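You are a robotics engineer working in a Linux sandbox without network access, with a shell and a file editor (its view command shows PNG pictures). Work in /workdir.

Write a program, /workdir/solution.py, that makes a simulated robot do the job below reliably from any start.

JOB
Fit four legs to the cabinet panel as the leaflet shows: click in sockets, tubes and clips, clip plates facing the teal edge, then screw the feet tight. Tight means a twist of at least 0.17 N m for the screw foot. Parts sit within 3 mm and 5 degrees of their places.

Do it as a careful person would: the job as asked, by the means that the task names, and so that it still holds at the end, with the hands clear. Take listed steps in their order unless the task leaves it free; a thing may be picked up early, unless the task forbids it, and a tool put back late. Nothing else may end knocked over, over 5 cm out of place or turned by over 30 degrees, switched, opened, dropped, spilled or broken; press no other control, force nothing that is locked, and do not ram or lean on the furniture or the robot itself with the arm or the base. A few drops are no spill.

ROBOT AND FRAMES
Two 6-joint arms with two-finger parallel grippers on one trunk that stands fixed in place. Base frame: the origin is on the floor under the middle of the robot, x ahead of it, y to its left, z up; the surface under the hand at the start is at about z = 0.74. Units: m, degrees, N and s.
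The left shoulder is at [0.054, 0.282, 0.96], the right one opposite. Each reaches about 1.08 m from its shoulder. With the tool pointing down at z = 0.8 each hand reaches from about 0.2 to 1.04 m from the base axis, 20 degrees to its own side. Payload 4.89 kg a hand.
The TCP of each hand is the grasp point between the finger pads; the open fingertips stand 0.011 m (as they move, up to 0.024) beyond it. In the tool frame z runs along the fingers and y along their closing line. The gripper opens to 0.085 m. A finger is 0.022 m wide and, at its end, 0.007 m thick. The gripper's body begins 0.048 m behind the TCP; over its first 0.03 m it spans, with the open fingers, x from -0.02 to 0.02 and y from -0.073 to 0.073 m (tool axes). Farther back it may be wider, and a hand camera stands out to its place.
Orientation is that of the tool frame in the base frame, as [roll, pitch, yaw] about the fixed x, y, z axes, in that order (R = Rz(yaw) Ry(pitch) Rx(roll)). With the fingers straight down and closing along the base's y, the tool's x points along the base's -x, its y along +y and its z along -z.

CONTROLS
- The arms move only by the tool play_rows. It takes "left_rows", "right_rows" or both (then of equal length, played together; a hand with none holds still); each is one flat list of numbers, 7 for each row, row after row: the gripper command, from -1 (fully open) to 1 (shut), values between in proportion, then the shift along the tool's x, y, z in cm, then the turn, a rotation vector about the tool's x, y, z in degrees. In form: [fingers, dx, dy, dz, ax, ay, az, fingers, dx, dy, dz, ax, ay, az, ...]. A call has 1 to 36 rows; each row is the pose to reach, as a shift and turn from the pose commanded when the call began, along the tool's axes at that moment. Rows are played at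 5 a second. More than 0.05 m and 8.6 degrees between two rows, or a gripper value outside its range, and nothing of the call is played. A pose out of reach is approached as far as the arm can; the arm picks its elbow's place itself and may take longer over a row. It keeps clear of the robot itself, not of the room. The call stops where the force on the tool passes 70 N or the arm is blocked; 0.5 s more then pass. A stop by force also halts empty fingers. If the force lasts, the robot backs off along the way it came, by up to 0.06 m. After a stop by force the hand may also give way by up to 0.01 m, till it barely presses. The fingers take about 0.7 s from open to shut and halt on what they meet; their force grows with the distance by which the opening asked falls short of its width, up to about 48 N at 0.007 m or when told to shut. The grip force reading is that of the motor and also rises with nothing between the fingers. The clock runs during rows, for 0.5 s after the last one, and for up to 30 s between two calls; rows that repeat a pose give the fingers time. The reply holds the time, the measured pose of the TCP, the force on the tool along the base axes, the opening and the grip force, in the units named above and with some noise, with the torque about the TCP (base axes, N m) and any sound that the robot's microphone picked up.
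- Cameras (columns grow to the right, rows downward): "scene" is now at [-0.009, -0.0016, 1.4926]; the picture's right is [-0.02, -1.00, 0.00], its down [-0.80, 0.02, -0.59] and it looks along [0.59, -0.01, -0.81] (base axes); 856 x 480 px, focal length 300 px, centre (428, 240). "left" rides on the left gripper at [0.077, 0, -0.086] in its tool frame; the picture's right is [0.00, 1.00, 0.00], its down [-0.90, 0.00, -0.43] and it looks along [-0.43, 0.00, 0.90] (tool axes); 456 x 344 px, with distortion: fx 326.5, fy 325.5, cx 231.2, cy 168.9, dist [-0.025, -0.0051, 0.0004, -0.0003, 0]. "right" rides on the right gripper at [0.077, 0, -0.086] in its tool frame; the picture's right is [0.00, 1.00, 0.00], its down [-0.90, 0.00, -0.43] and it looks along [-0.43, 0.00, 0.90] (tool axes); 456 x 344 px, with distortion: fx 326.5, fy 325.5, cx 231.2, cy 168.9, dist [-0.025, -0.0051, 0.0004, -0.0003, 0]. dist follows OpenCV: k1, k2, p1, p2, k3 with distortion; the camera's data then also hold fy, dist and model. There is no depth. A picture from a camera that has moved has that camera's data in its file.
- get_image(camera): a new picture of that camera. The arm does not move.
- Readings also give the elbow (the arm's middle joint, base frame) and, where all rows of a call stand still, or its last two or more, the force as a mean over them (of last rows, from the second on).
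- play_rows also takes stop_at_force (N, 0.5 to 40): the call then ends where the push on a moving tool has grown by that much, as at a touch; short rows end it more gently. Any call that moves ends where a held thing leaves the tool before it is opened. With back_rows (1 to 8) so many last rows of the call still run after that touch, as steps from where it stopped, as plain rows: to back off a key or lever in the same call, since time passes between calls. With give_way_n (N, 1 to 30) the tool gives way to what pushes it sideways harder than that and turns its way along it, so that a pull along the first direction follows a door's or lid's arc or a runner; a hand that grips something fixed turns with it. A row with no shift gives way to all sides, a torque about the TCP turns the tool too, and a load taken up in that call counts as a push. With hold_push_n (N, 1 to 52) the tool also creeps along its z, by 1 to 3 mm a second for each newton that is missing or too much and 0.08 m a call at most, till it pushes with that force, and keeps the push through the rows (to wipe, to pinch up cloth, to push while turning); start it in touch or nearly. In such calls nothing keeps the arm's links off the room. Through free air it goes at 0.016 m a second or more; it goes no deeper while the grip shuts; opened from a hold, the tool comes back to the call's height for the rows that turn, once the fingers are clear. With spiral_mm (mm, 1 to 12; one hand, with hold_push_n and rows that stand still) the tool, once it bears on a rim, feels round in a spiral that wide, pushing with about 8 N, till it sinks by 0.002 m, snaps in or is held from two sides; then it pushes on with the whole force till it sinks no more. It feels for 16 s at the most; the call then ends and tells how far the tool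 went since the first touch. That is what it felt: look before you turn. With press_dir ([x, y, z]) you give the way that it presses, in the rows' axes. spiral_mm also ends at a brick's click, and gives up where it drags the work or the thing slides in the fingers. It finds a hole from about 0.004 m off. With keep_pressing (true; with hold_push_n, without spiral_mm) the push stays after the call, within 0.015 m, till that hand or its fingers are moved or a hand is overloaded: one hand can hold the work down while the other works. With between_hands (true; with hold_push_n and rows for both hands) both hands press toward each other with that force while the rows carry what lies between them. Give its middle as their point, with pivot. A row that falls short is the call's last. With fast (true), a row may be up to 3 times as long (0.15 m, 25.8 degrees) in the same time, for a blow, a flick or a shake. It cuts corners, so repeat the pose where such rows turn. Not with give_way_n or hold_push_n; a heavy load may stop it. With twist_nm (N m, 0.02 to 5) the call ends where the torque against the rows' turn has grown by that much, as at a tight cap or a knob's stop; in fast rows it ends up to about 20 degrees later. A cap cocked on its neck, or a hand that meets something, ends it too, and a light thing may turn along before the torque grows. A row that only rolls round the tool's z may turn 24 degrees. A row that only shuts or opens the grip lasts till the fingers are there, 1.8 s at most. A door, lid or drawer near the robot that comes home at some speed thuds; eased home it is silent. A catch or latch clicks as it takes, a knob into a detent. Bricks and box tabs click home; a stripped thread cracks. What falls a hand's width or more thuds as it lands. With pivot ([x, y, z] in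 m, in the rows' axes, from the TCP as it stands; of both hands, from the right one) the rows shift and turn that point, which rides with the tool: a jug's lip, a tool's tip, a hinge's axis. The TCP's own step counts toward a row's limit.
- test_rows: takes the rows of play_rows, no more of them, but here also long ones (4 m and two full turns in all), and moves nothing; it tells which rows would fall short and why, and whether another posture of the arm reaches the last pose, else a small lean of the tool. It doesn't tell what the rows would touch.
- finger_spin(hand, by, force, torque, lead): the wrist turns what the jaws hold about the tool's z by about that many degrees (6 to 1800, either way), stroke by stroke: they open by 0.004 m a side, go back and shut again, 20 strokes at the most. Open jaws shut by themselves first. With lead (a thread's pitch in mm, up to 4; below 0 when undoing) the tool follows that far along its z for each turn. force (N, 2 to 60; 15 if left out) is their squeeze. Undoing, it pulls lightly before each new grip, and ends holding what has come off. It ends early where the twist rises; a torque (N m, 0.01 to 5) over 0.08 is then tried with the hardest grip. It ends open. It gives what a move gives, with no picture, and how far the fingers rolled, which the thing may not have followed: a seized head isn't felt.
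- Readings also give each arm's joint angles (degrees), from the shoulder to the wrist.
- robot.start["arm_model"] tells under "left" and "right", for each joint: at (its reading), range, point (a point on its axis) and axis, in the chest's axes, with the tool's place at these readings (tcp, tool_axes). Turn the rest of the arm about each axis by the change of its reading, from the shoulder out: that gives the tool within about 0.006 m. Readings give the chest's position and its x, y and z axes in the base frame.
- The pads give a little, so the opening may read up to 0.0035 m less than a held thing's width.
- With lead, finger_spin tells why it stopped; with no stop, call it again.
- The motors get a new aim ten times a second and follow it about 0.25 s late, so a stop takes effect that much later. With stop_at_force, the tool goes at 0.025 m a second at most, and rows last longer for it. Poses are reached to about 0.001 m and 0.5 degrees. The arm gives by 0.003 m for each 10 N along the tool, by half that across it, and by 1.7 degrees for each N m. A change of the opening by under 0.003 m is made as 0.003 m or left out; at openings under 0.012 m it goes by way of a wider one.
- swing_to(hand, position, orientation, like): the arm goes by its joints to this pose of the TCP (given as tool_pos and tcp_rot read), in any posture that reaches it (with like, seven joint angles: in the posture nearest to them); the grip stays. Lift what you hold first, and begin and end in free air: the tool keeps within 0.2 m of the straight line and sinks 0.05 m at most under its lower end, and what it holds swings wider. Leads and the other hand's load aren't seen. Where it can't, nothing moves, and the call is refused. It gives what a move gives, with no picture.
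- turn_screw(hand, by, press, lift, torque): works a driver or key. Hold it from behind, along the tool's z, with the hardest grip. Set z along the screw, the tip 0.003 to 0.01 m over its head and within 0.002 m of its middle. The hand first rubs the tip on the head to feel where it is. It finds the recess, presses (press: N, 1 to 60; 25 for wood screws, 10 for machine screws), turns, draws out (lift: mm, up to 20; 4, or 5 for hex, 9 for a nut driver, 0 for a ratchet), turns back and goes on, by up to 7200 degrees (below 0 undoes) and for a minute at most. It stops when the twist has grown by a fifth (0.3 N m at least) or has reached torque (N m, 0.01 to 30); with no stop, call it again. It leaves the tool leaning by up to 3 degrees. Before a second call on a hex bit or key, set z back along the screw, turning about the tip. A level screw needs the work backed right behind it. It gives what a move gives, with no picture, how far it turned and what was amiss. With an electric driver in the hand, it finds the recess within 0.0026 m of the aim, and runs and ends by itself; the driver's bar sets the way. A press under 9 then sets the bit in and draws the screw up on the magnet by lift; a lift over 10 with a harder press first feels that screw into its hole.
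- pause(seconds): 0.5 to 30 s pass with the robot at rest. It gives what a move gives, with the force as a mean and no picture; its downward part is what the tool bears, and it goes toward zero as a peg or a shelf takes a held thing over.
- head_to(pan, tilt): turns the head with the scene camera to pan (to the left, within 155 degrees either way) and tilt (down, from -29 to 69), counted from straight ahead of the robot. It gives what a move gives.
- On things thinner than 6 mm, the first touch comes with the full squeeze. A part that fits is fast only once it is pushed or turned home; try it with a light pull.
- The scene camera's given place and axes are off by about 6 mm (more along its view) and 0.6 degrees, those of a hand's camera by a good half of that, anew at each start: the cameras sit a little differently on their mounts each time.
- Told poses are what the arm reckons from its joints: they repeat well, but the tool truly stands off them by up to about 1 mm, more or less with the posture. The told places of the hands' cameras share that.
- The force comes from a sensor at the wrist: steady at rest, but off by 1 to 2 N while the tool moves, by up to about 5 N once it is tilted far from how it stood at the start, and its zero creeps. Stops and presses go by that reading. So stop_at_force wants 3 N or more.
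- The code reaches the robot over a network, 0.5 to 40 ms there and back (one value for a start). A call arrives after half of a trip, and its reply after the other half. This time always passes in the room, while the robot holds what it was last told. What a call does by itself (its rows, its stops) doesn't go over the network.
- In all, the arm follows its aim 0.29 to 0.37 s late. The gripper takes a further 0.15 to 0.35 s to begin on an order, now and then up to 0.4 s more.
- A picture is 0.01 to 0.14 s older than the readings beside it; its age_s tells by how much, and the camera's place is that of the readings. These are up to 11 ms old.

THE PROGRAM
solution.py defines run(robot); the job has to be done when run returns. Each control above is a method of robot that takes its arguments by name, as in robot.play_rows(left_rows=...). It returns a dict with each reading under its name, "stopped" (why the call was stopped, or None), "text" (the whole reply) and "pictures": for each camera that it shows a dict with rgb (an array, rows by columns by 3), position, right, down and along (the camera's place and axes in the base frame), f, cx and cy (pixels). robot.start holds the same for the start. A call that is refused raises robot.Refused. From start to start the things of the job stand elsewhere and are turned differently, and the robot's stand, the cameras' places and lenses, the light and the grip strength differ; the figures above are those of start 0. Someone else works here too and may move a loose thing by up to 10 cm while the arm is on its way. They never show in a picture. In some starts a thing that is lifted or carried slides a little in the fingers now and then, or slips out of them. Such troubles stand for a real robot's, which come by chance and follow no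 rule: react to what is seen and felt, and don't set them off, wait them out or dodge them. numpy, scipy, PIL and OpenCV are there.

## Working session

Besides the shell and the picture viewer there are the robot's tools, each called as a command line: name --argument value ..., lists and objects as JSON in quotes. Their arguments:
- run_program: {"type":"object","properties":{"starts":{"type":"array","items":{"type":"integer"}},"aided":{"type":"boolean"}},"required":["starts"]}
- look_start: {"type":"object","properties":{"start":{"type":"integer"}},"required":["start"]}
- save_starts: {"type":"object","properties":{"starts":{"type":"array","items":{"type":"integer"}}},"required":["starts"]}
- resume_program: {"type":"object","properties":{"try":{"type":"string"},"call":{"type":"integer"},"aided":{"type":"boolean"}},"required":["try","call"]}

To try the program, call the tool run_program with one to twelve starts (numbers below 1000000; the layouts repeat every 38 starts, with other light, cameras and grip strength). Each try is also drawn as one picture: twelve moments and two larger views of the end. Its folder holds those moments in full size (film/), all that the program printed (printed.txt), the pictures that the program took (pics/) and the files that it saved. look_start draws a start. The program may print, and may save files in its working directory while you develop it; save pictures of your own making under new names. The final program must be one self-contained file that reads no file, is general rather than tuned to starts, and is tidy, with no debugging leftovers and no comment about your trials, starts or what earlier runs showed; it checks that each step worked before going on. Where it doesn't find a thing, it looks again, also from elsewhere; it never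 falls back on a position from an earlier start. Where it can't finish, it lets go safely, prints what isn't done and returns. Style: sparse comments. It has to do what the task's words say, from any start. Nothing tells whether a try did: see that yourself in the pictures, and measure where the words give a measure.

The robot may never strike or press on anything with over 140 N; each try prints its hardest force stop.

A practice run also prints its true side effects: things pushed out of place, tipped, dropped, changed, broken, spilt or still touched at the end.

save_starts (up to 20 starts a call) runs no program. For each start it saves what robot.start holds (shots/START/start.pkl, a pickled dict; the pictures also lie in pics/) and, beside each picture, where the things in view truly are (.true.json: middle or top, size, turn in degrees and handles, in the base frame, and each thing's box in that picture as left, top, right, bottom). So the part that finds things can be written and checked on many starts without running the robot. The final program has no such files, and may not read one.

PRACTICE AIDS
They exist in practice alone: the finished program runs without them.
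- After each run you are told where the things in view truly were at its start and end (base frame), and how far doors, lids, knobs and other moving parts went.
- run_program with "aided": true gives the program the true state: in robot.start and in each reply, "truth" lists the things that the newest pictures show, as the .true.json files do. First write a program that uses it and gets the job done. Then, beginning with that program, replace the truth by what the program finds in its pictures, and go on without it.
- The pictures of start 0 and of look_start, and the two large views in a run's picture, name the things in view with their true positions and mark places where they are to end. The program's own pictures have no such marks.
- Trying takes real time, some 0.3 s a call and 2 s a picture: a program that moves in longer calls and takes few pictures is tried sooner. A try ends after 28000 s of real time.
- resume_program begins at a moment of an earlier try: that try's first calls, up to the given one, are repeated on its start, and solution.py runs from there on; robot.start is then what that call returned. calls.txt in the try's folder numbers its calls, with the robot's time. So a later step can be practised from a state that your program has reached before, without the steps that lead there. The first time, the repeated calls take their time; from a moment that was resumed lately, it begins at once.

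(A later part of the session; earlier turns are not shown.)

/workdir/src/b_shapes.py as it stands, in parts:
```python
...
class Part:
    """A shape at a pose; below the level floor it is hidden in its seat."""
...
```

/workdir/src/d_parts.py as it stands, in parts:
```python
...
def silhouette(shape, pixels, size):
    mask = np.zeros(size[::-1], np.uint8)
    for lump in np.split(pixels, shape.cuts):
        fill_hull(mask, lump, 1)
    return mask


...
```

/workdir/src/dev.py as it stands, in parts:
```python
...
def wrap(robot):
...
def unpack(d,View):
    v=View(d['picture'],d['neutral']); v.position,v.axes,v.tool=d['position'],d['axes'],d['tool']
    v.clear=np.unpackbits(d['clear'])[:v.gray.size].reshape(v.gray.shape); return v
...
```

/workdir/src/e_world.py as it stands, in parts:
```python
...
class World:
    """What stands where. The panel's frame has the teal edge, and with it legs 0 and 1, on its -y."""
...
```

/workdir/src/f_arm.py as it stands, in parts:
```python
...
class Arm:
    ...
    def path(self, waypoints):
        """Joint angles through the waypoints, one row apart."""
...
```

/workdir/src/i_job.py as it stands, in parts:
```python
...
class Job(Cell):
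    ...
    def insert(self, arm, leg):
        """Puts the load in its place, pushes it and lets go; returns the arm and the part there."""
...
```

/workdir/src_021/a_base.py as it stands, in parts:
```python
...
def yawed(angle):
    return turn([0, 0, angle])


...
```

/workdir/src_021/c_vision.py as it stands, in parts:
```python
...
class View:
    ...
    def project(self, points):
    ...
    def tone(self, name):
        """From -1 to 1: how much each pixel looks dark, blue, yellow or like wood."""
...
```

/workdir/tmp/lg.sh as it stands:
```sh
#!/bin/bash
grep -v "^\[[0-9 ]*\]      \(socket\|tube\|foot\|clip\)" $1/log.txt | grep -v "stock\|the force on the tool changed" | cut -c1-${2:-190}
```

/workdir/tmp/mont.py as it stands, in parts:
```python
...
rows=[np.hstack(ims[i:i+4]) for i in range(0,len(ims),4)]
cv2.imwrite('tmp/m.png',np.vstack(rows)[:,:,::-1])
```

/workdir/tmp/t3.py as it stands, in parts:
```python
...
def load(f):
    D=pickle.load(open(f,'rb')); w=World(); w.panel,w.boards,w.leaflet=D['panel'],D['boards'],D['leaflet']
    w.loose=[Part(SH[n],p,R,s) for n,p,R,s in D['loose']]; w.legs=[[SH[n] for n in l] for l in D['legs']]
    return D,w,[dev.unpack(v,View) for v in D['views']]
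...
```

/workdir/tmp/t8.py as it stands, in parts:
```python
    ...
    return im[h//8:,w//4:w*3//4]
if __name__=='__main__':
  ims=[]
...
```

```bash
cd /workdir; for s in 0 6 13 20; do echo == $s; tmp/lg.sh runs/022_start$s 175 | grep "TROUBLE\|SPIRAL\|BLOCKED\|SLID\|NO PICK\|sight\|shown clip\|twists\|proud\|rim \|  press \|search\|test_rows\|crack\|thud"; done; tmp/lg.sh runs/022_start0 200 | sed -n '/STEP clip 0/,/STEP foot 1/p'
```

```text
== 0
[250 382] TROUBLE the fingers don't get hold of the tube
[271 418]    held right 1 tube [460.   1. 921.] tilt 55 score 0.73 | tube err [0.2 0.6 0.8] tilt 53 SLID 0.66 shift [-0.2  0.   0.6] turn [-0.   3.   0.2] true shift [ 0.7 -0.
[304 468] TROUBLE the tube isn't seen where it lay
[379 597]    rim [ 0.135 -0.127  0.419] [-0.2  0.4  0.6] 0.0328
[380 600]    press 30 [ 0.135 -0.027 -0.881] [-5.6 -5.4 28.7] True
[389 609]    shown clip 0 0.829 bare 0.0 [-0.025  0.101] yaw -0.403
[422 662]    shown clip 1 0.831 bare 0.0 [-0.027 -0.021] yaw -3.466
[463 760]      twists [-0.14  0.2   0.23  0.26]
[467 766]    proud [-0.105 -0.471 -0.352]
[515 878]      twists [-0.12  0.17  0.21  0.24  0.25  0.31]
[519 884]    proud [ 0.204 -0.087 -0.552]
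[556 942]       sight 2 socket+tube 0.679 [-1.592 -0.078]
[583 1020]      twists [-0.19  0.2   0.24  0.26]
[587 1026]    proud [ 0.141  0.141 -0.452]
[610 1061]       sight 3 socket+tube 0.671 [ 0.434 -0.524]
[638 1145]      twists [-0.14  0.16  0.19  0.23  0.28]
[642 1152]    proud [ 0.207 -0.731 -0.152]
== 6
[306 458] TROUBLE the fingers don't get hold of the tube
[317 472] TROUBLE the tube isn't seen where it lay
[390 593]    rim [ 0.077 -0.444  0.619] [-0.1  0.5  0.9] 0.0328
[391 596]    press 30 [ 0.177 -0.044 -0.781] [-5.2 -6.5 31.2] True
[400 606]    shown clip 0 0.817 bare 0.0 [0.114 0.002] yaw 0.988
[417 633]    test_rows: left hand would fall short: row 36 (row 36: joint 6 at its end (1 is at the shoulder); short by 0.014 m and 46.0 degrees; another posture of the arm r
[418 633]    test_rows: left hand would fall short: row 36 (row 36: joint 6 at its end (1 is at the shoulder); short by 0.014 m and 46.0 degrees; another posture of the arm r
[419 633]    test_rows: left hand would fall short: row 35, 36 (row 35: joint 6 at its end (1 is at the shoulder); short by 0.01 m and 49.0 degrees; another posture of the ar
[420 633]    test_rows: left hand would fall short: row 35, 36 (row 35: joint 6 at its end (1 is at the shoulder); short by 0.01 m and 49.0 degrees; another posture of the ar
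[421 633]    test_rows: left hand would fall short: row 32, 33, 34, 35, 36 (row 32: joint 6 at its end (1 is at the shoulder); short by 0.005 m and 48.0 degrees; another post
[422 633]    test_rows: left hand would fall short: row 32, 33, 34, 35, 36 (row 32: joint 6 at its end (1 is at the shoulder); short by 0.003 m and 48.0 degrees; another post
[422 633] TROUBLE the clip can't be brought to its place
[455 688]    rim [ 0.198 -0.031  0.719] [0.4 1.1 0.1] 0.0328
[456 691]    press 30 [-0.102 -0.331 -1.081] [-4.7  3.2 29.1] True
[465 699]    shown clip 1 0.813 bare 0.0 [-0.059 -0.057] yaw -0.68
[507 803]      twists [-0.15  0.21  0.22  0.25  0.32]
[511 810]    proud [-0.168 -0.266 -0.352]
[560 917]      twists [-0.11  0.13  0.17  0.22  0.24  0.3 ]
[564 923]    proud [ 0.012  0.18  -0.452]
[610 1024]      twists [-0.14  0.17  0.19  0.24  0.27]
[614 1031]    proud [ 0.042 -0.076 -0.352]
[662 1139]      twists [-0.11  0.15  0.21  0.23  0.28]
[666 1145]    proud [ 0.038  0.042 -0.452]
== 13
[182 280]    held left 1 tube [543.  -3. 885.] tilt 36 score 0.70 | tube err [ 2.1 -1.2  1.2] tilt 44 SLID 0.62 shift [-3.2  0.   2.3] turn [-0.1 -9.3 -0.2] true shift [-0.7 -
[196 303]    held right 1 tube [397. 106. 846.] tilt 2 score 0.74 | tube err [-1.5  0.3  1.5] tilt 2 SLID 0.63 shift [ 1.4 -0.1  2.1] turn [ 1.2  2.5 -0.1] true shift [0.2 0.9
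[289 450]       sight 1 socket+tube 0.666 [-0.33  2.47]
[357 565]    rim [ 0.485 -0.326  0.819] [ 0.4 -0.7  0.7] 0.0329
[358 568]    press 30 [ 0.185 -0.026 -0.981] [-5.9  3.4 31.1] True
[367 577]    shown clip 0 0.817 bare 0.0 [ 0.022 -0.012] yaw -0.063
[395 625]    rim [-0.387 -0.091  1.119] [-1.  -0.3  0.7] 0.0329
[396 628]    press 30 [-0.687  0.309 -0.781] [-8.3 -0.8 29.9] True
[405 637]    shown clip 1 0.781 bare 0.0 [-0.365  0.425] yaw -1.864
[446 733]      twists [-0.17  0.2   0.22  0.27]
[450 739]    proud [ 0.162 -0.054  0.148]
[495 845]      twists [-0.14  0.2   0.23  0.26]
[499 851]    proud [0.201 0.416 0.148]
[568 996]      twists [-0.15  0.16  0.17  0.23  0.24  0.27]
[572 1002]    proud [ 0.485 -0.065  0.248]
[623 1127]      twists [-0.21  0.18  0.2   0.23  0.29]
[627 1133]    proud [ 0.69  -0.064 -0.352]
== 20
[147 217]    test_rows: right hand would fall short: row 31, 32, 33, 34 (row 31: the arm would meet the other arm; short by 0.016 m and 1.0 degrees; no clear posture reaches 
[148 217]    test_rows: right hand would fall short: row 30, 31, 32, 33, 34, 35 (row 30: the arm would meet the other arm; short by 0.005 m and 0.0 degrees; no clear posture 
[149 217]    test_rows: right hand would fall short: row 27, 28, 29, 30, 31, 32 (row 27: the arm would meet the other arm; short by 0.007 m and 0.0 degrees; no clear posture 
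[150 217]    test_rows: right hand would fall short: row 31, 32, 33, 34, 35, 36 (row 31: the arm would meet the other arm; short by 0.015 m and 1.0 degrees; no clear posture 
[151 217]    test_rows: right hand would fall short: row 27, 28, 29, 30, 31, 32, 33 (row 27: the arm would meet the other arm; short by 0.021 m and 1.0 degrees; no clear post
[152 217]    test_rows: right hand would fall short: row 28, 29, 30, 31, 32, 33, 34, 35, 36 (row 28: the arm would meet the other arm; short by 0.03 m and 1.0 degrees; no cle
[153 217]    test_rows: right hand would fall short: row 27, 28, 29, 30, 31, 32, 33, 34, 35, 36 (row 27: the arm would meet the other arm; short by 0.03 m and 1.0 degrees; no
[154 217]    test_rows: right hand would fall short: row 35, 36 (row 35: the arm would meet the other arm; short by 0.031 m and 5.0 degrees; no clear posture reaches the last
[155 217]    test_rows: right hand would fall short: row 33, 34, 35, 36 (row 33: the arm would meet the other arm; short by 0.009 m and 1.0 degrees; no clear posture reaches 
[156 217]    test_rows: right hand would fall short: row 33, 34, 35, 36 (row 33: the arm would meet the other arm; short by 0.014 m and 3.0 degrees; no clear posture reaches 
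[157 217]    test_rows: right hand would fall short: row 31, 32, 33, 34, 35, 36 (row 31: the arm would meet the other arm; short by 0.016 m and 2.0 degrees; no clear posture 
[158 217]    test_rows: right hand would fall short: row 31, 32, 33, 34, 35, 36 (row 31: the arm would meet the other arm; short by 0.027 m and 6.0 degrees; no clear posture 
[159 217]    test_rows: right hand would fall short: row 29, 30, 31, 32, 33, 34, 35, 36 (row 29: the arm would meet the other arm; short by 0.07 m and 11.0 degrees; no clear 
[160 217]    test_rows: right hand would fall short: row 29, 30, 31, 32, 33, 34, 35, 36 (row 29: the arm would meet the other arm; short by 0.066 m and 14.0 degrees; no clear
[161 217]    test_rows: right hand would fall short: row 31, 32, 33, 34 (row 31: the arm would meet the other arm; short by 0.017 m and 1.0 degrees; no clear posture reaches 
[162 217]    test_rows: right hand would fall short: row 30, 31, 32, 33, 34, 35 (row 30: the arm would meet the other arm; short by 0.007 m and 0.0 degrees; no clear posture 
[163 217]    test_rows: right hand would fall short: row 27, 28, 29, 30, 31, 32 (row 27: the arm would meet the other arm; short by 0.012 m and 0.0 degrees; no clear posture 
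[164 217]    test_rows: right hand would fall short: row 31, 32, 33, 34, 35, 36 (row 31: the arm would meet the other arm; short by 0.018 m and 1.0 degrees; no clear posture 
[165 217]    test_rows: right hand would fall short: row 27, 28, 29, 30, 31, 32, 33 (row 27: the arm would meet the other arm; short by 0.027 m and 1.0 degrees; no clear post
[166 217]    test_rows: right hand would fall short: row 28, 29, 30, 31, 32, 33, 34, 35, 36 (row 28: the arm would meet the other arm; short by 0.025 m and 1.0 degrees; no cl
[167 217]    test_rows: right hand would fall short: row 27, 28, 29, 30, 31, 32, 33, 34, 35, 36 (row 27: the arm would meet the other arm; short by 0.029 m and 1.0 degrees; n
[168 217]    test_rows: right hand would fall short: row 35, 36 (row 35: the arm would meet the other arm; short by 0.028 m and 4.0 degrees; no clear posture reaches the last
[169 217]    test_rows: right hand would fall short: row 33, 34, 35, 36 (row 33: the arm would meet the other arm; short by 0.007 m and 1.0 degrees; no clear posture reaches 
[170 217]    test_rows: right hand would fall short: row 33, 34, 35, 36 (row 33: the arm would meet the other arm; short by 0.009 m and 2.0 degrees; no clear posture reaches 
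[171 217]    test_rows: right hand would fall short: row 31, 32, 33, 34, 35, 36 (row 31: the arm would meet the other arm; short by 0.016 m and 2.0 degrees; no clear posture 
[172 217]    test_rows: right hand would fall short: row 31, 32, 33, 34, 35, 36 (row 31: the arm would meet the other arm; short by 0.03 m and 6.0 degrees; no clear posture r
[173 217]    test_rows: right hand would fall short: row 29, 30, 31, 32, 33, 34, 35, 36 (row 29: the arm would meet the other arm; short by 0.064 m and 10.0 degrees; no clear
[174 217]    test_rows: right hand would fall short: row 28, 29, 30, 31, 32, 33, 34, 35, 36 (row 28: the arm would meet the other arm; short by 0.022 m and 4.0 degrees; no cl
[175 217]    test_rows: right hand would fall short: row 32, 33, 34, 35 (row 32: the arm would meet the other arm; short by 0.01 m and 1.0 degrees; no clear posture reaches t
[176 217]    test_rows: right hand would fall short: row 31, 32, 33, 34, 35, 36 (row 31: the arm would meet the other arm; short by 0.005 m and 0.0 degrees; no clear posture 
[177 217]    test_rows: right hand would fall short: row 28, 29, 30, 31, 32 (row 28: the arm would meet the other arm; short by 0.043 m and 2.0 degrees; no clear posture reac
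[178 217]    test_rows: right hand would fall short: row 31, 32, 33, 34, 35, 36 (row 31: the arm would meet the other arm; short by 0.004 m and 0.0 degrees; no clear posture 
[179 217]    test_rows: right hand would fall short: row 28, 29, 30, 31, 32, 33, 34 (row 28: the arm would meet the other arm; short by 0.025 m and 1.0 degrees; no clear post
[180 217]    test_rows: right hand would fall short: row 28, 29, 30, 31, 32, 33, 34, 35, 36 (row 28: the arm would meet the other arm; short by 0.045 m and 3.0 degrees; no cl
[181 217]    test_rows: right hand would fall short: row 27, 28, 29, 30, 31, 32, 33, 34, 35, 36 (row 27: the arm would meet the other arm; short by 0.036 m and 2.0 degrees; n
[204 246]    held left 1 socket [491. 181. 806.] tilt 5 score 0.73 | socket err [ 0.1 -0.6  0.4] tilt 5 SLID 0.64 shift [-1.4  0.  -1. ] turn [-0.3  5.1  0.6] true shift [-1.2
[367 485]    shown clip 0 0.84 bare 0.0 [-0.271  0.188] yaw 0.287
[394 533]    rim [-0.419  0.178  0.619] [-0.3  0.4  0.7] 0.0329
[395 536]    press 30 [-0.019 -0.122 -0.581] [-6.3 -4.7 30.4] True
[402 543]    test_rows: right hand would fall short: row 7 (row 7: the arm would meet the other arm; short by 0.035 m and 7.0 degrees; no clear posture reaches the last pose 
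[403 543]    test_rows: right hand would fall short: row 7 (row 7: the arm would meet the other arm; short by 0.035 m and 7.0 degrees; no clear posture reaches the last pose 
[404 543]    test_rows: right hand would fall short: row 14 (row 14: the arm would meet the other arm; short by 0.039 m and 5.0 degrees; no clear posture reaches the last pos
[405 543]    test_rows: right hand would fall short: row 7 (row 7: the arm would meet the other arm; short by 0.035 m and 7.0 degrees; no clear posture reaches the last pose 
[406 543]    test_rows: right hand would fall short: row 12 (row 12: the arm would meet the other arm; short by 0.042 m and 5.0 degrees; no clear posture reaches the last pos
[407 543]    test_rows: right hand would fall short: row 8, 9, 10, 11 (row 8: the arm would meet the other arm; short by 0.014 m and 3.0 degrees; no clear posture reaches the
[408 543]    test_rows: right hand would fall short: row 14, 15, 16, 17 (row 14: the arm would meet the other arm; short by 0.023 m and 3.0 degrees; no clear posture reaches 
[411 545]    shown clip 1 0.826 bare 0.0 [ 0.011 -0.018] yaw 0.696
[453 644]      twists [-0.1   0.14  0.21  0.22  0.27]
[457 650]    proud [ 0.282 -0.072 -0.252]
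[480 682]    held left 1 foot [381.  -9. 879.] tilt 1 score 0.74 | foot err [ 0.2 -0.5 -0.7] tilt 0 SLID 0.41 shift [ 0.   0.4 10. ] turn [-0.7 -0.7  0.3] true shift [-0.3 -0.
[504 761]      twists [-0.16  0.19  0.22  0.27]
[508 768]    proud [ 0.42   0.161 -0.952]
[556 872]      twists [-0.15  0.18  0.19  0.24  0.26]
[560 878]    proud [-0.449 -0.623 -0.252]
[614 1002]      twists [-0.15  0.18  0.21  0.25  0.28]
[618 1009]    proud [ 0.227 -0.026 -0.952]
[353 549] STEP clip 0
[361 563] pick right clip [ 526. -353.  760.] tilt 0 score 0.08 | clip err [ 0.4  0.4 -0.9] tilt 0 cost 2.104 lean 0.0 w 0.053 tilt 0.003
[362 563]    fresh clip [ 526. -353.  760.] tilt 0 score 0.13 | clip err [ 0.4  0.3 -0.8] tilt 0 there 0.105
[365 569]    gap 0.039 [-0.3  0.   0.4]
[371 580]    held right 1 clip [439.  98. 879.] tilt 0 score 0.71 | clip err [-0.8 -0.5  0.2] tilt 0  shift [-1.1  0.  -0.9] turn [0.1 0.  0. ] true shift [-0.3 -0.5 -0.7]
[371 580] aim right 0 [0.528 0.563]
[374 587]    touch [ -0.536  -0.05  -40.429] [-0.3  0.3  0.9]
[375 590]    push 20 [-0.352  0.495  1.166] [-4.2 -3.  19.7] False
[379 597]    rim [ 0.135 -0.127  0.419] [-0.2  0.4  0.6] 0.0328
[380 600]    call  ['heard: snap']
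[380 600]    press 30 [ 0.135 -0.027 -0.881] [-5.6 -5.4 28.7] True
[386 606] legs [0, 1, 2, 3] [0.352 0.477 0.242 0.161] [0.13 0.07 0.  ] -0.048
[389 609] legs [0, 1, 2, 3] [0.114 0.447 0.229 0.22 ] [0.045 0.069 0.   ] -0.028
[389 609]    shown clip 0 0.829 bare 0.0 [-0.025  0.101] yaw -0.403
[389 609] STEP clip 1
[399 629] pick left clip [507. 398. 760.] tilt 0 score 0.16 | clip err [ 0.5  0.3 -0.8] tilt 0 cost 2.193 lean 0.0 w 0.053 tilt 0.001
[400 629]    fresh clip [507. 398. 760.] tilt 1 score 0.19 | clip err [ 0.5 -0.1 -0.4] tilt 0 there 0.141
[403 634]    gap 0.039 [0.7 0.4 0.4]
[409 644]    held left 1 clip [ 443. -110.  879.] tilt 0 score 0.65 | clip err [-0.9 -0.4 -0.2] tilt 2  shift [-0.8 -0.  -0.6] turn [-0. -0. -0.] true shift [ 0.1 -0.4 -0.8]
[409 644] aim left 1 [0.075 0.978]
[412 649]    touch [-0.438 -0.528 -6.612] [0.2 0.  0.5]
[413 651]    nudge [ -0.338  -0.728 -18.112] [-1.3  0.3  0.8]
[414 654]    call  ['heard: snap']
[414 654]    push 20 [-0.729 -0.631 -0.712] [-3.8  0.4 17.4] True
[419 659] legs [0, 1, 2, 3] [0.047 0.09  0.114 0.23 ] [0.952 0.637 0.   ] 0.344
[422 662] legs [0, 1, 2, 3] [0.147 0.037 0.164 0.202] [0.142 0.047 0.   ] -0.033
[422 662]    shown clip 1 0.831 bare 0.0 [-0.027 -0.021] yaw -3.466
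[422 662] STEP foot 0
[430 673] pick left foot [625. 287. 775.] tilt 0 score 0.20 | foot err [-0.4  0.3  0.1] tilt 0 cost 0.678 lean 0.0 w 0.065 tilt 0.001
[431 673]    fresh foot [625. 287. 775.] tilt 1 score 0.20 | foot err [-0.2  0.3  0.2] tilt 0 there 0.155
[434 679]    gap 0.052 [-1.   1.   3.4]
[439 684]    held left 1 foot [441.  90. 890.] tilt 0 score 0.70 | foot err [-0.   0.2  0.2] tilt 0  shift [-0.2 -0.  -0.1] turn [ 0.  0. -0.] true shift [-0.2  0.2  0. ]
[439 684] aim left 0 [0.774 0.62 ]
[442 689]    touch [ -0.096  -0.15  -12.241] [0.6 0.1 0.9]
[443 692]    push 6 [-0.103 -0.137  9.759] [-1.   0.6  5.8] False
[448 711]    stroke 330.084 -0.01 [-0.05  0.    0.04] [-0.3  0.9  3. ] [-0.305  0.029  5.1  ]
[452 730]    stroke 330.169 -0.01 [-0.14  0.02  0.04] [-0.1  1.3  3.5] [-0.105 -0.071  2.4  ]
[456 748]    stroke 329.916 -0.01 [-0.08  0.    0.  ] [0.2 0.8 0.7] [-0.105  0.629 -0.8  ]
[460 757]    call stopped in row 9 (left hand): the torque grew by the amount asked; the commanded pose is now the measured one []
[460 757]    stroke 71.335 -0.02 [-0.06 -0.02 -0.16] [0.4 0.7 0.9] [ 0.095  0.729 -1.1  ]
[463 760]      twists [-0.14  0.2   0.23  0.26]
[467 766]    proud [-0.105 -0.471 -0.352]
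[471 771] legs [0, 1, 2, 3] [0.187 0.104 0.117 0.034] [-0.43  -0.071  0.   ] -0.273
[471 771]    shown foot 0 0.816 bare 0.594 [-0.045  0.186] yaw 0.146
[471 771] STEP foot 1
```

```bash
cd /workdir; awk -F'[][ ]' '$2>=236 && $2<=322' runs/022_start0/log.txt | grep -v "force on the tool changed\|legs\|shown\|touch\|push\|aim\|heard" | cut -c1-200; echo; awk -F'[][ ]' '$2>=292 && $2<=336 || $2>=401 && $2<=450' runs/022_start6/log.txt | grep -v "force on the tool changed\|legs\|shown\|touch\|push\|aim\|heard\|test_rows" | cut -c1-200
```

```text
[242 366] stock [0.514 0.324 0.77 ] 3.3s
[242 366]      foot [609. 387. 775.] tilt 1 score 0.18 | foot err [-0.4  1.2  0.1] tilt 0
[242 366]      clip [506. 399. 760.] tilt 0 score 0.14 | clip err [-0.3  0.6 -1.3] tilt 0
[242 366]      tube [513. 327. 770.] tilt 90 score 0.14 | tube err [-0.2  0.6  0.2] tilt 90
[242 366]      foot [625. 288. 775.] tilt 1 score 0.22 | foot err [0.  1.4 0.2] tilt 0
[244 374] pick left tube [513. 327. 770.] tilt 90 score 0.14 | tube err [-0.2  0.6  0.2] tilt 90 cost 2.9 lean 90.0 w 0.044 tilt 0.146
[245 374]    fresh tube [513. 326. 771.] tilt 90 score 0.17 | tube err [-0.1  0.3  0.8] tilt 90 there 0.166
[248 379]    gap 0.0 [-0.1  0.3  0.2]
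[250 382] TROUBLE the fingers don't get hold of the tube
[260 396] stock [ 0.497 -0.236  0.77 ] 3.9s
[260 396]      clip [ 526. -354.  760.] tilt 1 score 0.10 | clip err [ 0.6  0.2 -0.6] tilt 0
[260 396]      tube [ 497. -237.  769.] tilt 90 score 0.10 | tube err [-0.1 -0.6 -0.8] tilt 90
[262 404] pick right tube [ 497. -237.  769.] tilt 90 score 0.10 | tube err [-0.1 -0.6 -0.8] tilt 90 cost 3.74 lean 105.0 w 0.044 tilt 14.852
[263 404]    fresh tube [ 496. -237.  770.] tilt 90 score 0.05 | tube err [-0.6 -0.5  0.1] tilt 90 there -0.061
[266 410]    gap 0.029 [0.1 0.5 0.4]
[271 418]    held right 1 tube [460.   1. 921.] tilt 55 score 0.73 | tube err [0.2 0.6 0.8] tilt 53 SLID 0.66 shift [-0.2  0.   0.6] turn [-0.   3.   0.2] true shift [ 0.7 -0.4  0.7]
[271 418] handover [ 0.436 -0.02   0.917] z [ 0.608  0.511 -0.608] [-0.63  -0.528 -0.569] lean 0.0
[275 424]    held right 2 tube [460.  -0. 921.] tilt 55 score 0.81 | tube err [-0.3 -0.1  0.9] tilt 53  shift [ 0.1  0.  -0.6] turn [-0.  -0.9 -0.1] true shift [ 0.6 -0.1  0.1]
[278 429]    gap 0.03 [ 1.   0.9 -1.1]
[285 441]    held left 1 tube [ 599. -138.  853.] tilt 0 score 0.79 | tube err [-0.4 -0.7  0.7] tilt 1  shift [-0.8 -0.  -0.8] turn [-0.2  0.3  0. ] true shift [-0.  -0.2 -0.1]
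[289 448]    nudge [  0.104  -0.645 -18.794] [-1.6  0.7  9.2]
[295 456] STEP tube 3
[301 462] stock [0.513 0.327 0.77 ] 4.4s
[301 462]      foot [609. 387. 775.] tilt 1 score 0.18 | foot err [-0.4  1.2  0.1] tilt 0
[301 462]      clip [506. 398. 761.] tilt 0 score 0.14 | clip err [-0.5 -0.2 -0.2] tilt 0
[301 462]      foot [626. 287. 774.] tilt 0 score 0.17 | foot err [ 0.9  0.3 -0.9] tilt 0
[304 468] stock [0.513 0.327 0.77 ] 6.8s
[304 468]      foot [609. 387. 775.] tilt 1 score 0.18 | foot err [-0.4  1.2  0.1] tilt 0
[304 468]      clip [506. 398. 761.] tilt 0 score 0.14 | clip err [-0.5 -0.1 -0.4] tilt 0
[304 468]      foot [625. 288. 775.] tilt 1 score 0.19 | foot err [ 0.3  1.  -0.2] tilt 0
[304 468]      tube [557. 243. 770.] tilt 83 score 0.18 | tube err [ 0.3  0.8 -1.2] tilt 84
[304 468] TROUBLE the tube isn't seen where it lay
[312 482] stock [0.513 0.327 0.76 ] 3.7s
[312 482]      foot [609. 387. 775.] tilt 0 score 0.19 | foot err [-0.3  0.7  0.2] tilt 0
[312 482]      clip [506. 398. 761.] tilt 0 score 0.06 | clip err [-0.4 -0.1 -0.3] tilt 0
[312 482]      foot [626. 288. 775.] tilt 0 score 0.20 | foot err [ 0.7  0.7 -0.3] tilt 0
[312 482]      tube [558. 243. 770.] tilt 84 score 0.16 | tube err [ 0.8  0.7 -0.6] tilt 84
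[318 490] stock [0.558 0.243 0.77 ] 3.5s
[318 490]      foot [624. 288. 776.] tilt 0 score 0.23 | foot err [-0.6  0.7  0.6] tilt 0
[318 490]      tube [557. 243. 771.] tilt 83 score 0.14 | tube err [-0.2  0.7 -0. ] tilt 84
[320 497] pick left tube [557. 243. 771.] tilt 83 score 0.14 | tube err [-0.2  0.7 -0. ] tilt 84 cost 3.337 lean 90.0 w 0.038 tilt 6.558
[321 497]    fresh tube [557. 242. 771.] tilt 84 score 0.15 | tube err [-0.3  0.4 -0.4] tilt 84 there 0.114

[295 434] stock [0.478 0.377 0.77 ] 2.9s
[295 434]      foot [575. 421. 775.] tilt 1 score 0.19 | foot err [0.2 1.  0.2] tilt 0
[295 434]      clip [495. 446. 760.] tilt 1 score 0.15 | clip err [ 0.6  0.6 -1.2] tilt 0
[295 434]      tube [476. 379. 770.] tilt 89 score 0.05 | tube err [0.2 0.  0.3] tilt 90
[298 440] stock [0.478 0.377 0.77 ] 5.7s
[298 440]      foot [575. 421. 775.] tilt 0 score 0.15 | foot err [-0.1  0.8  0.5] tilt 0
[298 440]      clip [495. 445. 760.] tilt 1 score 0.16 | clip err [ 0.4  0.5 -0.7] tilt 0
[298 440]      tube [476. 379. 771.] tilt 90 score 0.09 | tube err [0.3 0.1 0.5] tilt 90
[300 450] pick left tube [476. 379. 771.] tilt 90 score 0.09 | tube err [0.3 0.1 0.5] tilt 90 cost 3.584 lean 90.0 w 0.044 tilt 0.147
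[301 450]    fresh tube [476. 379. 771.] tilt 90 score 0.11 | tube err [0.4 0.1 0.7] tilt 90 there 0.106
[304 455]    gap 0.0 [0.2 0.5 0. ]
[306 458] TROUBLE the fingers don't get hold of the tube
[314 466] stock [0.476 0.379 0.771] 4.4s
[314 466]      foot [575. 421. 775.] tilt 0 score 0.15 | foot err [-0.1  0.8  0.5] tilt 0
[314 466]      clip [495. 446. 759.] tilt 0 score 0.14 | clip err [ 0.4  1.1 -1.7] tilt 0
[314 466]      tube [458. 310. 772.] tilt 83 score 0.08 | tube err [ 0.7 -0.1  0.6] tilt 84
[317 472] stock [0.476 0.379 0.771] 7.0s
[317 472]      foot [575. 421. 775.] tilt 0 score 0.15 | foot err [-0.1  0.8  0.5] tilt 0
[317 472]      clip [495. 446. 760.] tilt 0 score 0.16 | clip err [ 0.   0.8 -0.6] tilt 0
[317 472]      tube [458. 310. 771.] tilt 84 score 0.11 | tube err [0.8 0.1 0.3] tilt 84
[317 472] TROUBLE the tube isn't seen where it lay
[325 486] stock [0.476 0.379 0.76 ] 4.8s
[325 486]      foot [606. 256. 773.] tilt 0 score 0.13 | foot err [0.9 0.8 0. ] tilt 0
[325 486]      foot [575. 421. 774.] tilt 0 score 0.20 | foot err [-0.2  1.3 -0.9] tilt 0
[325 486]      clip [494. 446. 758.] tilt 0 score 0.10 | clip err [-0.7  1.2 -2.6] tilt 0
[325 486]      tube [457. 310. 771.] tilt 85 score 0.08 | tube err [ 0.2 -0.1 -0.5] tilt 84
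[331 495] stock [0.457 0.31  0.771] 5.2s
[331 495]      foot [574. 422. 775.] tilt 0 score 0.04 | foot err [-0.7  1.6 -0. ] tilt 0
[331 495]      tube [457. 310. 771.] tilt 83 score 0.12 | tube err [-0.2  0.4 -0.1] tilt 84
[333 503] pick left tube [457. 310. 771.] tilt 83 score 0.12 | tube err [-0.2  0.4 -0.1] tilt 84 cost 6.216 lean 90.0 w 0.044 tilt 16.401
[334 503]    fresh tube [457. 310. 771.] tilt 83 score 0.16 | tube err [0.1 0.2 0.1] tilt 84 there 0.144
[408 619] stock [0.494 0.446 0.758] 1.6s
[408 619]      clip [495. 446. 760.] tilt 0 score 0.15 | clip err [ 0.1  0.6 -0.8] tilt 0
[408 619]      foot [575. 422. 775.] tilt 1 score 0.20 | foot err [0.  1.5 0.1] tilt 0
[410 624] pick left clip [495. 446. 760.] tilt 0 score 0.15 | clip err [ 0.1  0.6 -0.8] tilt 0 cost 2.039 lean 0.0 w 0.053 tilt 0.001
[411 624]    fresh clip [495. 445. 761.] tilt 0 score 0.15 | clip err [0.1 0.  0.2] tilt 0 there 0.11
[414 630]    gap 0.039 [0.7 1.3 0.6]
[422 633] TROUBLE the clip can't be brought to its place
[435 652] stock [0.659 0.53  0.749] 0.7s
[435 652]      foot [575. 422. 775.] tilt 1 score 0.20 | foot err [0.  1.5 0.1] tilt 0
[435 652]      clip [659. 530. 749.] tilt 0 score 0.17 | clip err [ 0.2 -0.4 -0.2] tilt 0
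[437 656] pick left clip [659. 530. 749.] tilt 0 score 0.17 | clip err [ 0.2 -0.4 -0.2] tilt 0 cost 1.784 lean 0.0 w 0.053 tilt 0.002
[438 656]    fresh clip [659. 530. 749.] tilt 0 score 0.19 | clip err [ 0.2 -0.2 -0.1] tilt 0 there 0.153
[441 662]    gap 0.039 [-0.1  0.5  0.5]
[447 671]    held left 1 clip [366. -56. 878.] tilt 0 score 0.72 | clip err [-1.2  0.1  0.8] tilt 0  shift [-0.9  0.  -0.5] turn [ 0.1  0.1 -0.1] true shift [0.3 0.2 0.3]
```

```bash
cd /workdir; grep -h "TROUBLE\|gap 0.0 " runs/021_start6/log.txt runs/020_start*/log.txt runs/019*/log.txt | head -12 | cut -c1-140; python - <<'E'
import pickle,numpy as np,glob
np.set_printoptions(precision=3,suppress=True)
for run,ns,c in (('022_start0',(242,301),(0.53,0.29)),('022_start6',(298,314),(0.47,0.35))):
    for n in ns:
        D=pickle.load(open('runs/%s/stock_%04d.pkl'%(run,n),'rb'))
        for t in D['truth']:
            if 'tube' in t['name'] and np.linalg.norm(np.array(t['centre'][:2])-c)<0.08: print(run,n,{k:v for k,v in t.items() if k not in('box','size')})
D=pickle.load(open('runs/022_start0/held_0409.pkl','rb'))
for t in D['truth']:
    if 'clip' in t['name']: print(t)
print(D['best'][0][2],D['panel'])
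for f in ('stock_0397','stock_0396'):
  for g in glob.glob('runs/022_start0/%s.pkl'%f):
    D=pickle.load(open(g,'rb')); print([t for t in D['truth'] if 'clip' in t['name']])
E
```

```text
[346 513] TROUBLE the clip can't be brought to its place
[374 548] TROUBLE the clip can't be brought to its place
[412 622] TROUBLE the clip can't be brought to its place
[450 695] TROUBLE the clip can't be brought to its place
[494 774] TROUBLE the clip isn't seen in its place
[557 884] TROUBLE the clip isn't seen in its place
[703 1134] TROUBLE no clip is to be found
[851 1393] TROUBLE no clip is to be found
[999 1645] TROUBLE no clip is to be found
[1147 1916] TROUBLE no clip is to be found
[1295 2188] TROUBLE no clip is to be found
[1443 2468] TROUBLE no clip is to be found
022_start0 242 {'name': 'leg tube', 'centre': [0.513, 0.326, 0.77], 'yaw': 105.0, 'tilt': 90, 'foot_top_z': [0.749, 0.791]}
022_start0 301 {'name': 'leg tube', 'centre': [0.557, 0.242, 0.771], 'yaw': -61.0, 'tilt': 84, 'foot_top_z': [0.749, 0.793]}
022_start6 298 {'name': 'leg tube', 'centre': [0.476, 0.379, 0.77], 'yaw': 130.0, 'tilt': 90, 'foot_top_z': [0.749, 0.791]}
022_start6 314 {'name': 'leg tube', 'centre': [0.457, 0.31, 0.771], 'yaw': 172.0, 'tilt': 84, 'foot_top_z': [0.742, 0.799]}
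{'name': 'plinth clip', 'centre': [0.438, -0.11, 0.879], 'size': [0.039, 0.05, 0.018], 'yaw': -93.0, 'tilt': 2, 'foot_top_z': [0.869, 0.89]}
{'name': 'plinth clip', 'centre': [0.475, 0.1, 0.806], 'size': [0.039, 0.05, 0.018], 'yaw': -90.0, 'tilt': 0, 'foot_top_z': [0.797, 0.815]}
[[-1.     0.013  0.003]
 [-0.013 -1.    -0.002]
 [ 0.003 -0.002  1.   ]] (array([ 0.554, -0.004,  0.758]), np.float64(270.8778138680126))
[{'name': 'plinth clip', 'centre': [0.512, 0.399, 0.761], 'size': [0.039, 0.05, 0.018], 'yaw': 99.0, 'tilt': 0, 'foot_top_z': [0.752, 0.77]}, {'name': 'plinth clip', 'centre': [0.475, 0.1, 0.806], 'size': [0.039, 0.05, 0.018], 'yaw': -90.0, 'tilt': 0, 'foot_top_z': [0.797, 0.815]}]grep: runs/020_start*/log.txt: No such file or directory
```

```bash
cd /workdir; grep -n "TROUBLE" runs/021_start6/log.txt | head -3; awk -F'[][ ]' '$2>=136 && $2<=165' runs/021_start6/log.txt | grep -v "force on the tool changed\|legs\|shown\|touch\|push\|aim\|heard" | cut -c1-150; for r in 021_start0 021_start6 022_start0 022_start6 022_start13 022_start20; do grep -A3 "pick .* tube .*tilt \(8\|9\). s" runs/$r/log.txt | grep "pick\|gap" | cut -c1-170 | sed 's/score.*cost/cost/' | paste - - ; done
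```

```text
[143 206] stock [0.383 0.524 0.765] 2.6s
[143 206]      clip [495. 445. 760.] tilt 0 score 0.11 | clip err [ 1.   0.1 -1.4] tilt 0
[143 206]      socket [384. 524. 765.] tilt 110 score 0.09 | socket err [ 0.2  0.9 -1.4] tilt 110
[145 212] pick left socket [384. 524. 765.] tilt 110 score 0.09 | socket err [ 0.2  0.9 -1.4] tilt 110 cost 2.578 lean 105.0 w 0.07 tilt 4.696
[146 212]    fresh socket [384. 524. 765.] tilt 110 score 0.09 | socket err [ 0.1  0.9 -1.1] tilt 110 there 0.092
[149 217]    gap 0.056 [-1.2  0.7  3. ]
[154 226]    held left 1 socket [460.   0. 887.] tilt 52 score 0.72 | socket err [ 0.8 -0.9  0.8] tilt 52  shift [-0.4  0.  -0.3] turn [-0.   0.  -0.1
[154 226] handover [0.454 0.013 0.89 ] z [ 0.336 -0.72  -0.608] [-0.332  0.719 -0.611] lean 0.0
[158 231]    held left 2 socket [460.   0. 886.] tilt 52 score 0.73 | socket err [ 0.7 -0.7  0.5] tilt 52  shift [ 0.2 -0.   0.2] turn [ 0.  -0.   0.1
[161 237]    gap 0.041 [-2.  -0.9 -1.6]
[270 422] pick left tube [592. 200. 769.] tilt 90 cost 5.211 lean 90.0 w 0.044 tilt 0.352	[274 427]    gap 0.03 [-0.1  0.6  0.8]
[312 487] pick left tube [513. 327. 770.] tilt 90 cost 2.902 lean 90.0 w 0.044 tilt 0.088	[316 493]    gap 0.029 [-0.2  0.3  0.8]
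[353 552] pick right tube [ 493. -235.  771.] tilt 90 cost 3.759 lean 90.0 w 0.044 tilt 15.001	[357 557]    gap 0.029 [ 0.2 -0.3  0.4]
[214 325] pick left tube [470. 286. 770.] tilt 89 cost 2.572 lean 90.0 w 0.044 tilt 1.121	[218 330]    gap 0.03 [0.1 1.  0.8]
[254 382] pick right tube [ 672. -318.  758.] tilt 90 cost 2.723 lean 90.0 w 0.044 tilt 0.398	[258 388]    gap 0.03 [0.2 0.9 0.8]
[295 447] pick left tube [476. 379. 770.] tilt 90 cost 3.639 lean 90.0 w 0.044 tilt 0.412	[299 453]    gap 0.029 [0.5 0.4 0.3]
[202 310] pick left tube [592. 200. 768.] tilt 92 cost 5.214 lean 90.0 w 0.044 tilt 2.012	[206 315]    gap 0.03 [ 0.  -0.2  0.8]
[244 374] pick left tube [513. 327. 770.] tilt 90 cost 2.9 lean 90.0 w 0.044 tilt 0.146	[248 379]    gap 0.0 [-0.1  0.3  0.2]
[262 404] pick right tube [ 497. -237.  769.] tilt 90 cost 3.74 lean 105.0 w 0.044 tilt 14.852	[266 410]    gap 0.029 [0.1 0.5 0.4]
[320 497] pick left tube [557. 243. 771.] tilt 83 cost 3.337 lean 90.0 w 0.038 tilt 6.558	[324 502]    gap 0.03 [0.1 1.  0.6]
[216 320] pick left tube [471. 287. 770.] tilt 89 cost 2.57 lean 90.0 w 0.044 tilt 0.877	[220 326]    gap 0.03 [0.1 1.9 0.6]
[256 379] pick right tube [ 672. -318.  758.] tilt 90 cost 2.702 lean 90.0 w 0.044 tilt 0.348	[260 385]    gap 0.029 [-0.2  0.1  0.9]
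[300 450] pick left tube [476. 379. 771.] tilt 90 cost 3.584 lean 90.0 w 0.044 tilt 0.147	[304 455]    gap 0.0 [0.2 0.5 0. ]
[333 503] pick left tube [457. 310. 771.] tilt 83 cost 6.216 lean 90.0 w 0.044 tilt 16.401	[337 509]    gap 0.029 [0.4 1.4 1.2]
[173 267] pick left tube [512. 213. 758.] tilt 91 cost 7.7 lean 90.0 w 0.044 tilt 15.019	[177 273]    gap 0.03 [0.5 0.3 0.4]
[216 335] pick left tube [419. 613. 758.] tilt 90 cost 2.842 lean 90.0 w 0.044 tilt 0.394	[220 341]    gap 0.03 [0.3 0.8 0.7]
[256 398] pick right tube [ 511. -162.  771.] tilt 91 cost 2.674 lean 90.0 w 0.044 tilt 0.649	[260 404]    gap 0.029 [-0.6 -0.2 -0.1]
[299 470] pick right tube [ 489. -309.  771.] tilt 91 cost 2.891 lean 90.0 w 0.044 tilt 0.786	[303 476]    gap 0.029 [-0.8  0.5 -0.6]
[306 399] pick right tube [ 506. -116.  771.] tilt 91 cost 2.569 lean 90.0 w 0.044 tilt 0.622	[310 404]    gap 0.029 [0.  0.1 0.3]
```

View /workdir/runs/022_start0/held_0409.jpg

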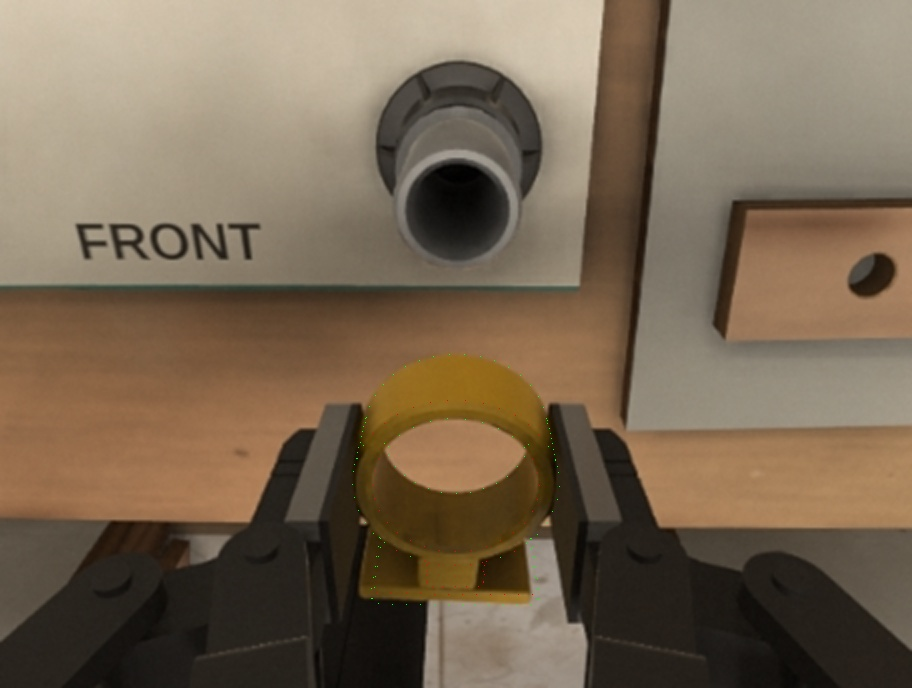

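```bash
cd /workdir; awk -F'[][ ]' '$2>=170 && $2<=203' runs/022_start13/log.txt | grep -v "force on the tool changed\|legs\|shown\|stock\|^\[[0-9 ]*\]      " | cut -c1-220; cat tmp/t8.py | head -20; cat > tmp/t14.py <<'E'
import sys,glob,pickle,time; sys.path.insert(0,'src')
from i_job import *
SH={s.name:s for s in SHAPES}
def load(f):
    D=pickle.load(open(f,'rb')); w=World(); w.panel,w.boards,w.leaflet=D['panel'],D['boards'],D['leaflet']
    w.loose=[Part(SH[n],p,R,s) for n,p,R,s in D['loose']]; w.legs=[[SH[n] for n in l] for l in D['legs']]
    return D,w,[dev.unpack(v,View) for v in D['views']]
def spun(part,views):
    turns=np.arange(-14,14.1,0.5); fill=[]
    for a in turns:
        hull=part.p+CLIP.hull@(part.R@yawed(a)).T
        fill.append(sum((v.tone('yellow')*v.clear)[silhouette(CLIP,v.project(hull),v.size)>0].sum() for v in views))
    fill=ndimage.gaussian_filter1d(np.array(fill),2,mode='nearest')
    return turns[fill.argmax()],fill
if __name__=='__main__':
  ims=[]
  for f in sorted(glob.glob(sys.argv[1])):
    D,w,V=load(f)
    n,p,R,_=D['best'][0]
    if n!='clip': continue
    part=Part(CLIP,p,R); t=min(D['truth'],key=lambda t:np.linalg.norm(t['centre']-p))
    t0=time.time(); a,fill=spun(part,V); R2=R@yawed(a)
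    hd=lambda R:wrap(np.degrees(np.arctan2(R[1,0],R[0,0]))+90)
    print(f[5:],'true',t['yaw'],t['tilt'],'old %.1f new %.1f'%(hd(R),hd(R2)),'plate x',(D['pose'][1].T@R[:,0]).round(1),(fill[::8]-fill.max()).round(),'%.1fs'%(time.time()-t0))
    ims.append(np.vstack([V[0].picture['rgb'][150:,120:340,::-1],np.repeat(((V[0].tone('yellow')*V[0].clear+1)*127).astype(np.uint8)[150:,120:340,None],3,2)]))
  cv2.imwrite('tmp/m.png',np.hstack(ims[:8]))
E
python tmp/t14.py 'runs/02[12]*/held_*.pkl'
```

```text
[173 267] pick left tube [512. 213. 758.] tilt 91 score 0.18 | tube err [-0.4  0.2  0.6] tilt 90 cost 7.7 lean 90.0 w 0.044 tilt 15.019
[174 267]    fresh tube [512. 213. 758.] tilt 91 score 0.16 | tube err [-0.3 -0.   1.2] tilt 90 there 0.107
[177 273]    gap 0.03 [0.5 0.3 0.4]
[182 280]    held left 1 tube [543.  -3. 885.] tilt 36 score 0.70 | tube err [ 2.1 -1.2  1.2] tilt 44 SLID 0.62 shift [-3.2  0.   2.3] turn [-0.1 -9.3 -0.2] true shift [-0.7 -0.4  1.4]
[182 280] handover [0.516 0.02  0.883] z [ 0.541 -0.454 -0.708] [-0.45   0.377 -0.81 ] lean 0.0
[186 285]    held left 2 tube [544.  -3. 885.] tilt 36 score 0.58 | tube err [ 2.7 -2.4  1.1] tilt 44  shift [-0.4 -0.1  0.5] turn [-0.   0.3  0.2] true shift [ 2.9 -0.  -1.2]
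[189 291]    gap 0.03 [-4.9  0.3  3.4]
[196 303]    held right 1 tube [397. 106. 846.] tilt 2 score 0.74 | tube err [-1.5  0.3  1.5] tilt 2 SLID 0.63 shift [ 1.4 -0.1  2.1] turn [ 1.2  2.5 -0.1] true shift [0.2 0.9 3.6]
[196 303] aim right 0 [0.137 1.857]
[199 308]    touch [ 0.235  0.116 -8.011] [-0.1  0.  -0.7]
[200 310]    nudge [  0.335   0.616 -18.511] [-0.9  1.   7.2]
[201 313]    call  ['heard: snap']
[201 313]    push 24 [0.284 0.875 1.391] [-1.  -1.6 22.6] True
import sys; sys.path.insert(0,'tmp')
from t3 import *
import copy
def coarse(v):
    w=copy.copy(v)
    w.gray,w.blue,w.green=(cv2.pyrDown(i) for i in (v.gray,v.blue,v.green))
    w.gray=cv2.resize(v.gray,None,fx=.5,fy=.5,interpolation=cv2.INTER_AREA); w.blue=cv2.resize(v.blue,None,fx=.5,fy=.5,interpolation=cv2.INTER_AREA); w.green=cv2.resize(v.green,None,fx=.5,fy=.5,interpolation=cv2.INTER_AREA)
    w.clear=(cv2.resize(v.clear*255,None,fx=.5,fy=.5,interpolation=cv2.INTER_AREA)>250).astype(np.uint8)
    w.focal,w.centre,w.size=v.focal/2,(v.centre+.5)/2-.5,v.size//2
    w.tones,w.ridges={},None
    return w
def fit(load,views,p,R,gap,sure,reaches=(0.003,0.002,0.001,0.0007)):
    pad,y=p+0.013*R[:,2],R[:,1]; slack=0.06 if gap>0.046 else 0.02
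    expected=load.carried(p,R)
    def hold(part):
        centre=part.p+part.axis*((pad-part.p)@part.axis)
        rows=np.vstack([np.r_[y,np.cross(centre-part.p,y)]/0.0003,np.r_[0,0,0,np.cross(part.axis,y)]/slack,np.eye(6)/np.repeat([0.002,0.03],3)*sure])
        return rows,np.r_[(pad-centre)@y/0.0003,-part.axis@y/slack,(expected.p-part.p)/0.002*sure,np.radians(turn_of(expected.R@part.R.T))/0.03*sure]
    return rate(refine(expected,views,reaches,hold),views)
def drawsup(v,part,sc):
021_start0/held_0403.pkl true -90.0 1 old -89.8 new -89.8 plate x [-1. -0.  0.] [-320. -303. -201.  -41.  -53. -330. -512. -593.] 0.0s
021_start0/held_0442.pkl true -90.0 0 old -89.7 new -85.7 plate x [-1.   0.3 -0. ] [-775. -585. -356. -141.  -13.  -13.  -37.  -62.] 0.0s
021_start6/held_0344.pkl true -90.0 0 old -89.7 new -90.2 plate x [1. 0. 0.] [-1361.  -975.  -511.   -67.  -114.  -569. -1031. -1420.] 0.0s
021_start6/held_0384.pkl true -89.0 0 old -89.3 new -89.3 plate x [-1.  0.  0.] [-478. -469. -270.  -43.  -45. -245. -330. -367.] 0.0s
022_start0/held_0371.pkl true -90.0 0 old -89.3 new -89.8 plate x [-1. -0.  0.] [ -62. -131.  -91.  -11.  -56. -285. -413. -467.] 0.0s
022_start0/held_0409.pkl true -93.0 2 old -89.3 new -93.8 plate x [-1. -0. -0.] [-167. -145.  -27.  -93. -337. -562. -704. -760.] 0.0s
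022_start13/held_0349.pkl true -88.0 1 old -88.1 new -88.1 plate x [-1. -0.  0.] [-593. -539. -363.  -80.  -68. -393. -617. -719.] 0.0s
022_start13/held_0386.pkl true -89.0 0 old -87.8 new -87.8 plate x [ 1. -0.  0.] [-1589. -1138.  -603.   -99.  -150.  -711. -1247. -1705.] 0.0s
022_start20/held_0355.pkl true -77.0 1 old -76.9 new -75.9 plate x [-1.  0.  0.] [-919. -782. -528. -169.  -36. -381. -618. -758.] 0.0s
022_start20/held_0386.pkl true -77.0 1 old -77.2 new -77.2 plate x [1. 0. 0.] [-1346.  -974.  -538.  -101.  -103.  -534.  -977. -1333.] 0.0s
022_start6/held_0382.pkl true -90.0 0 old -89.5 new -90.0 plate x [ 1. -0.  0.] [-1352.  -970.  -512.   -75.  -112.  -563. -1019. -1398.] 0.0s
022_start6/held_0447.pkl true -90.0 0 old -89.4 new -89.9 plate x [-1.  0. -0.] [-479. -443. -269.  -26.  -77. -279. -375. -419.] 0.0s
```

View /workdir/tmp/m.png

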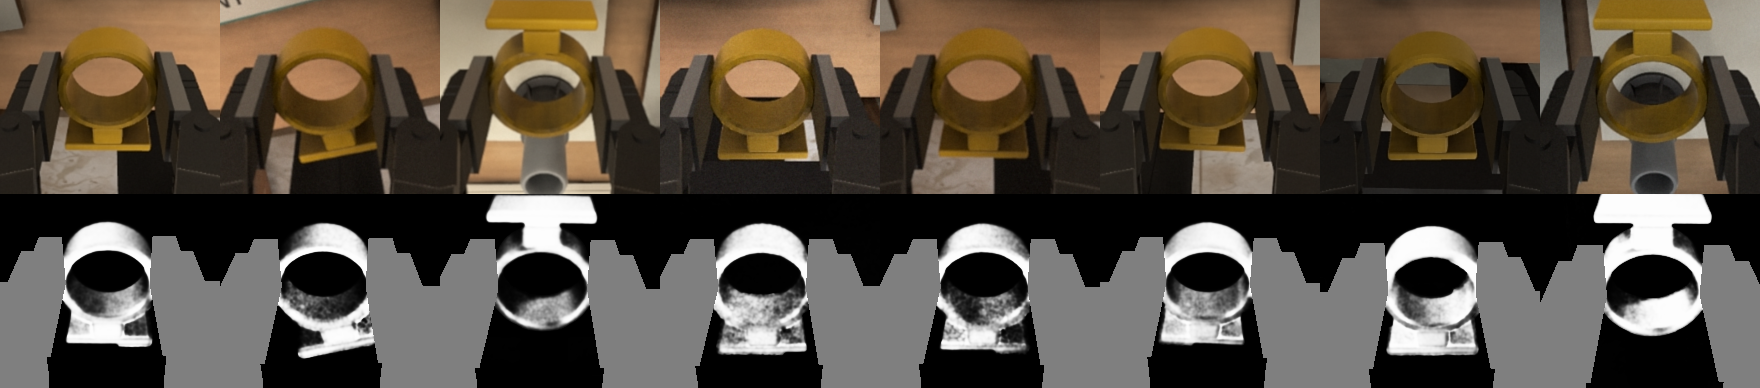

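```bash
cd /workdir; python -c "
import sys; sys.path.insert(0,'tmp')
import cv2,numpy as np
a=cv2.imread('runs/022_start13/held_0182.jpg'); b=cv2.imread('runs/022_start13/held_0186.jpg')
cv2.imwrite('tmp/m2.png',np.hstack([a[200:,150:760],b[200:,150:760],b[200:,912+150:912+760]]))"
```

```text
(no output)
```

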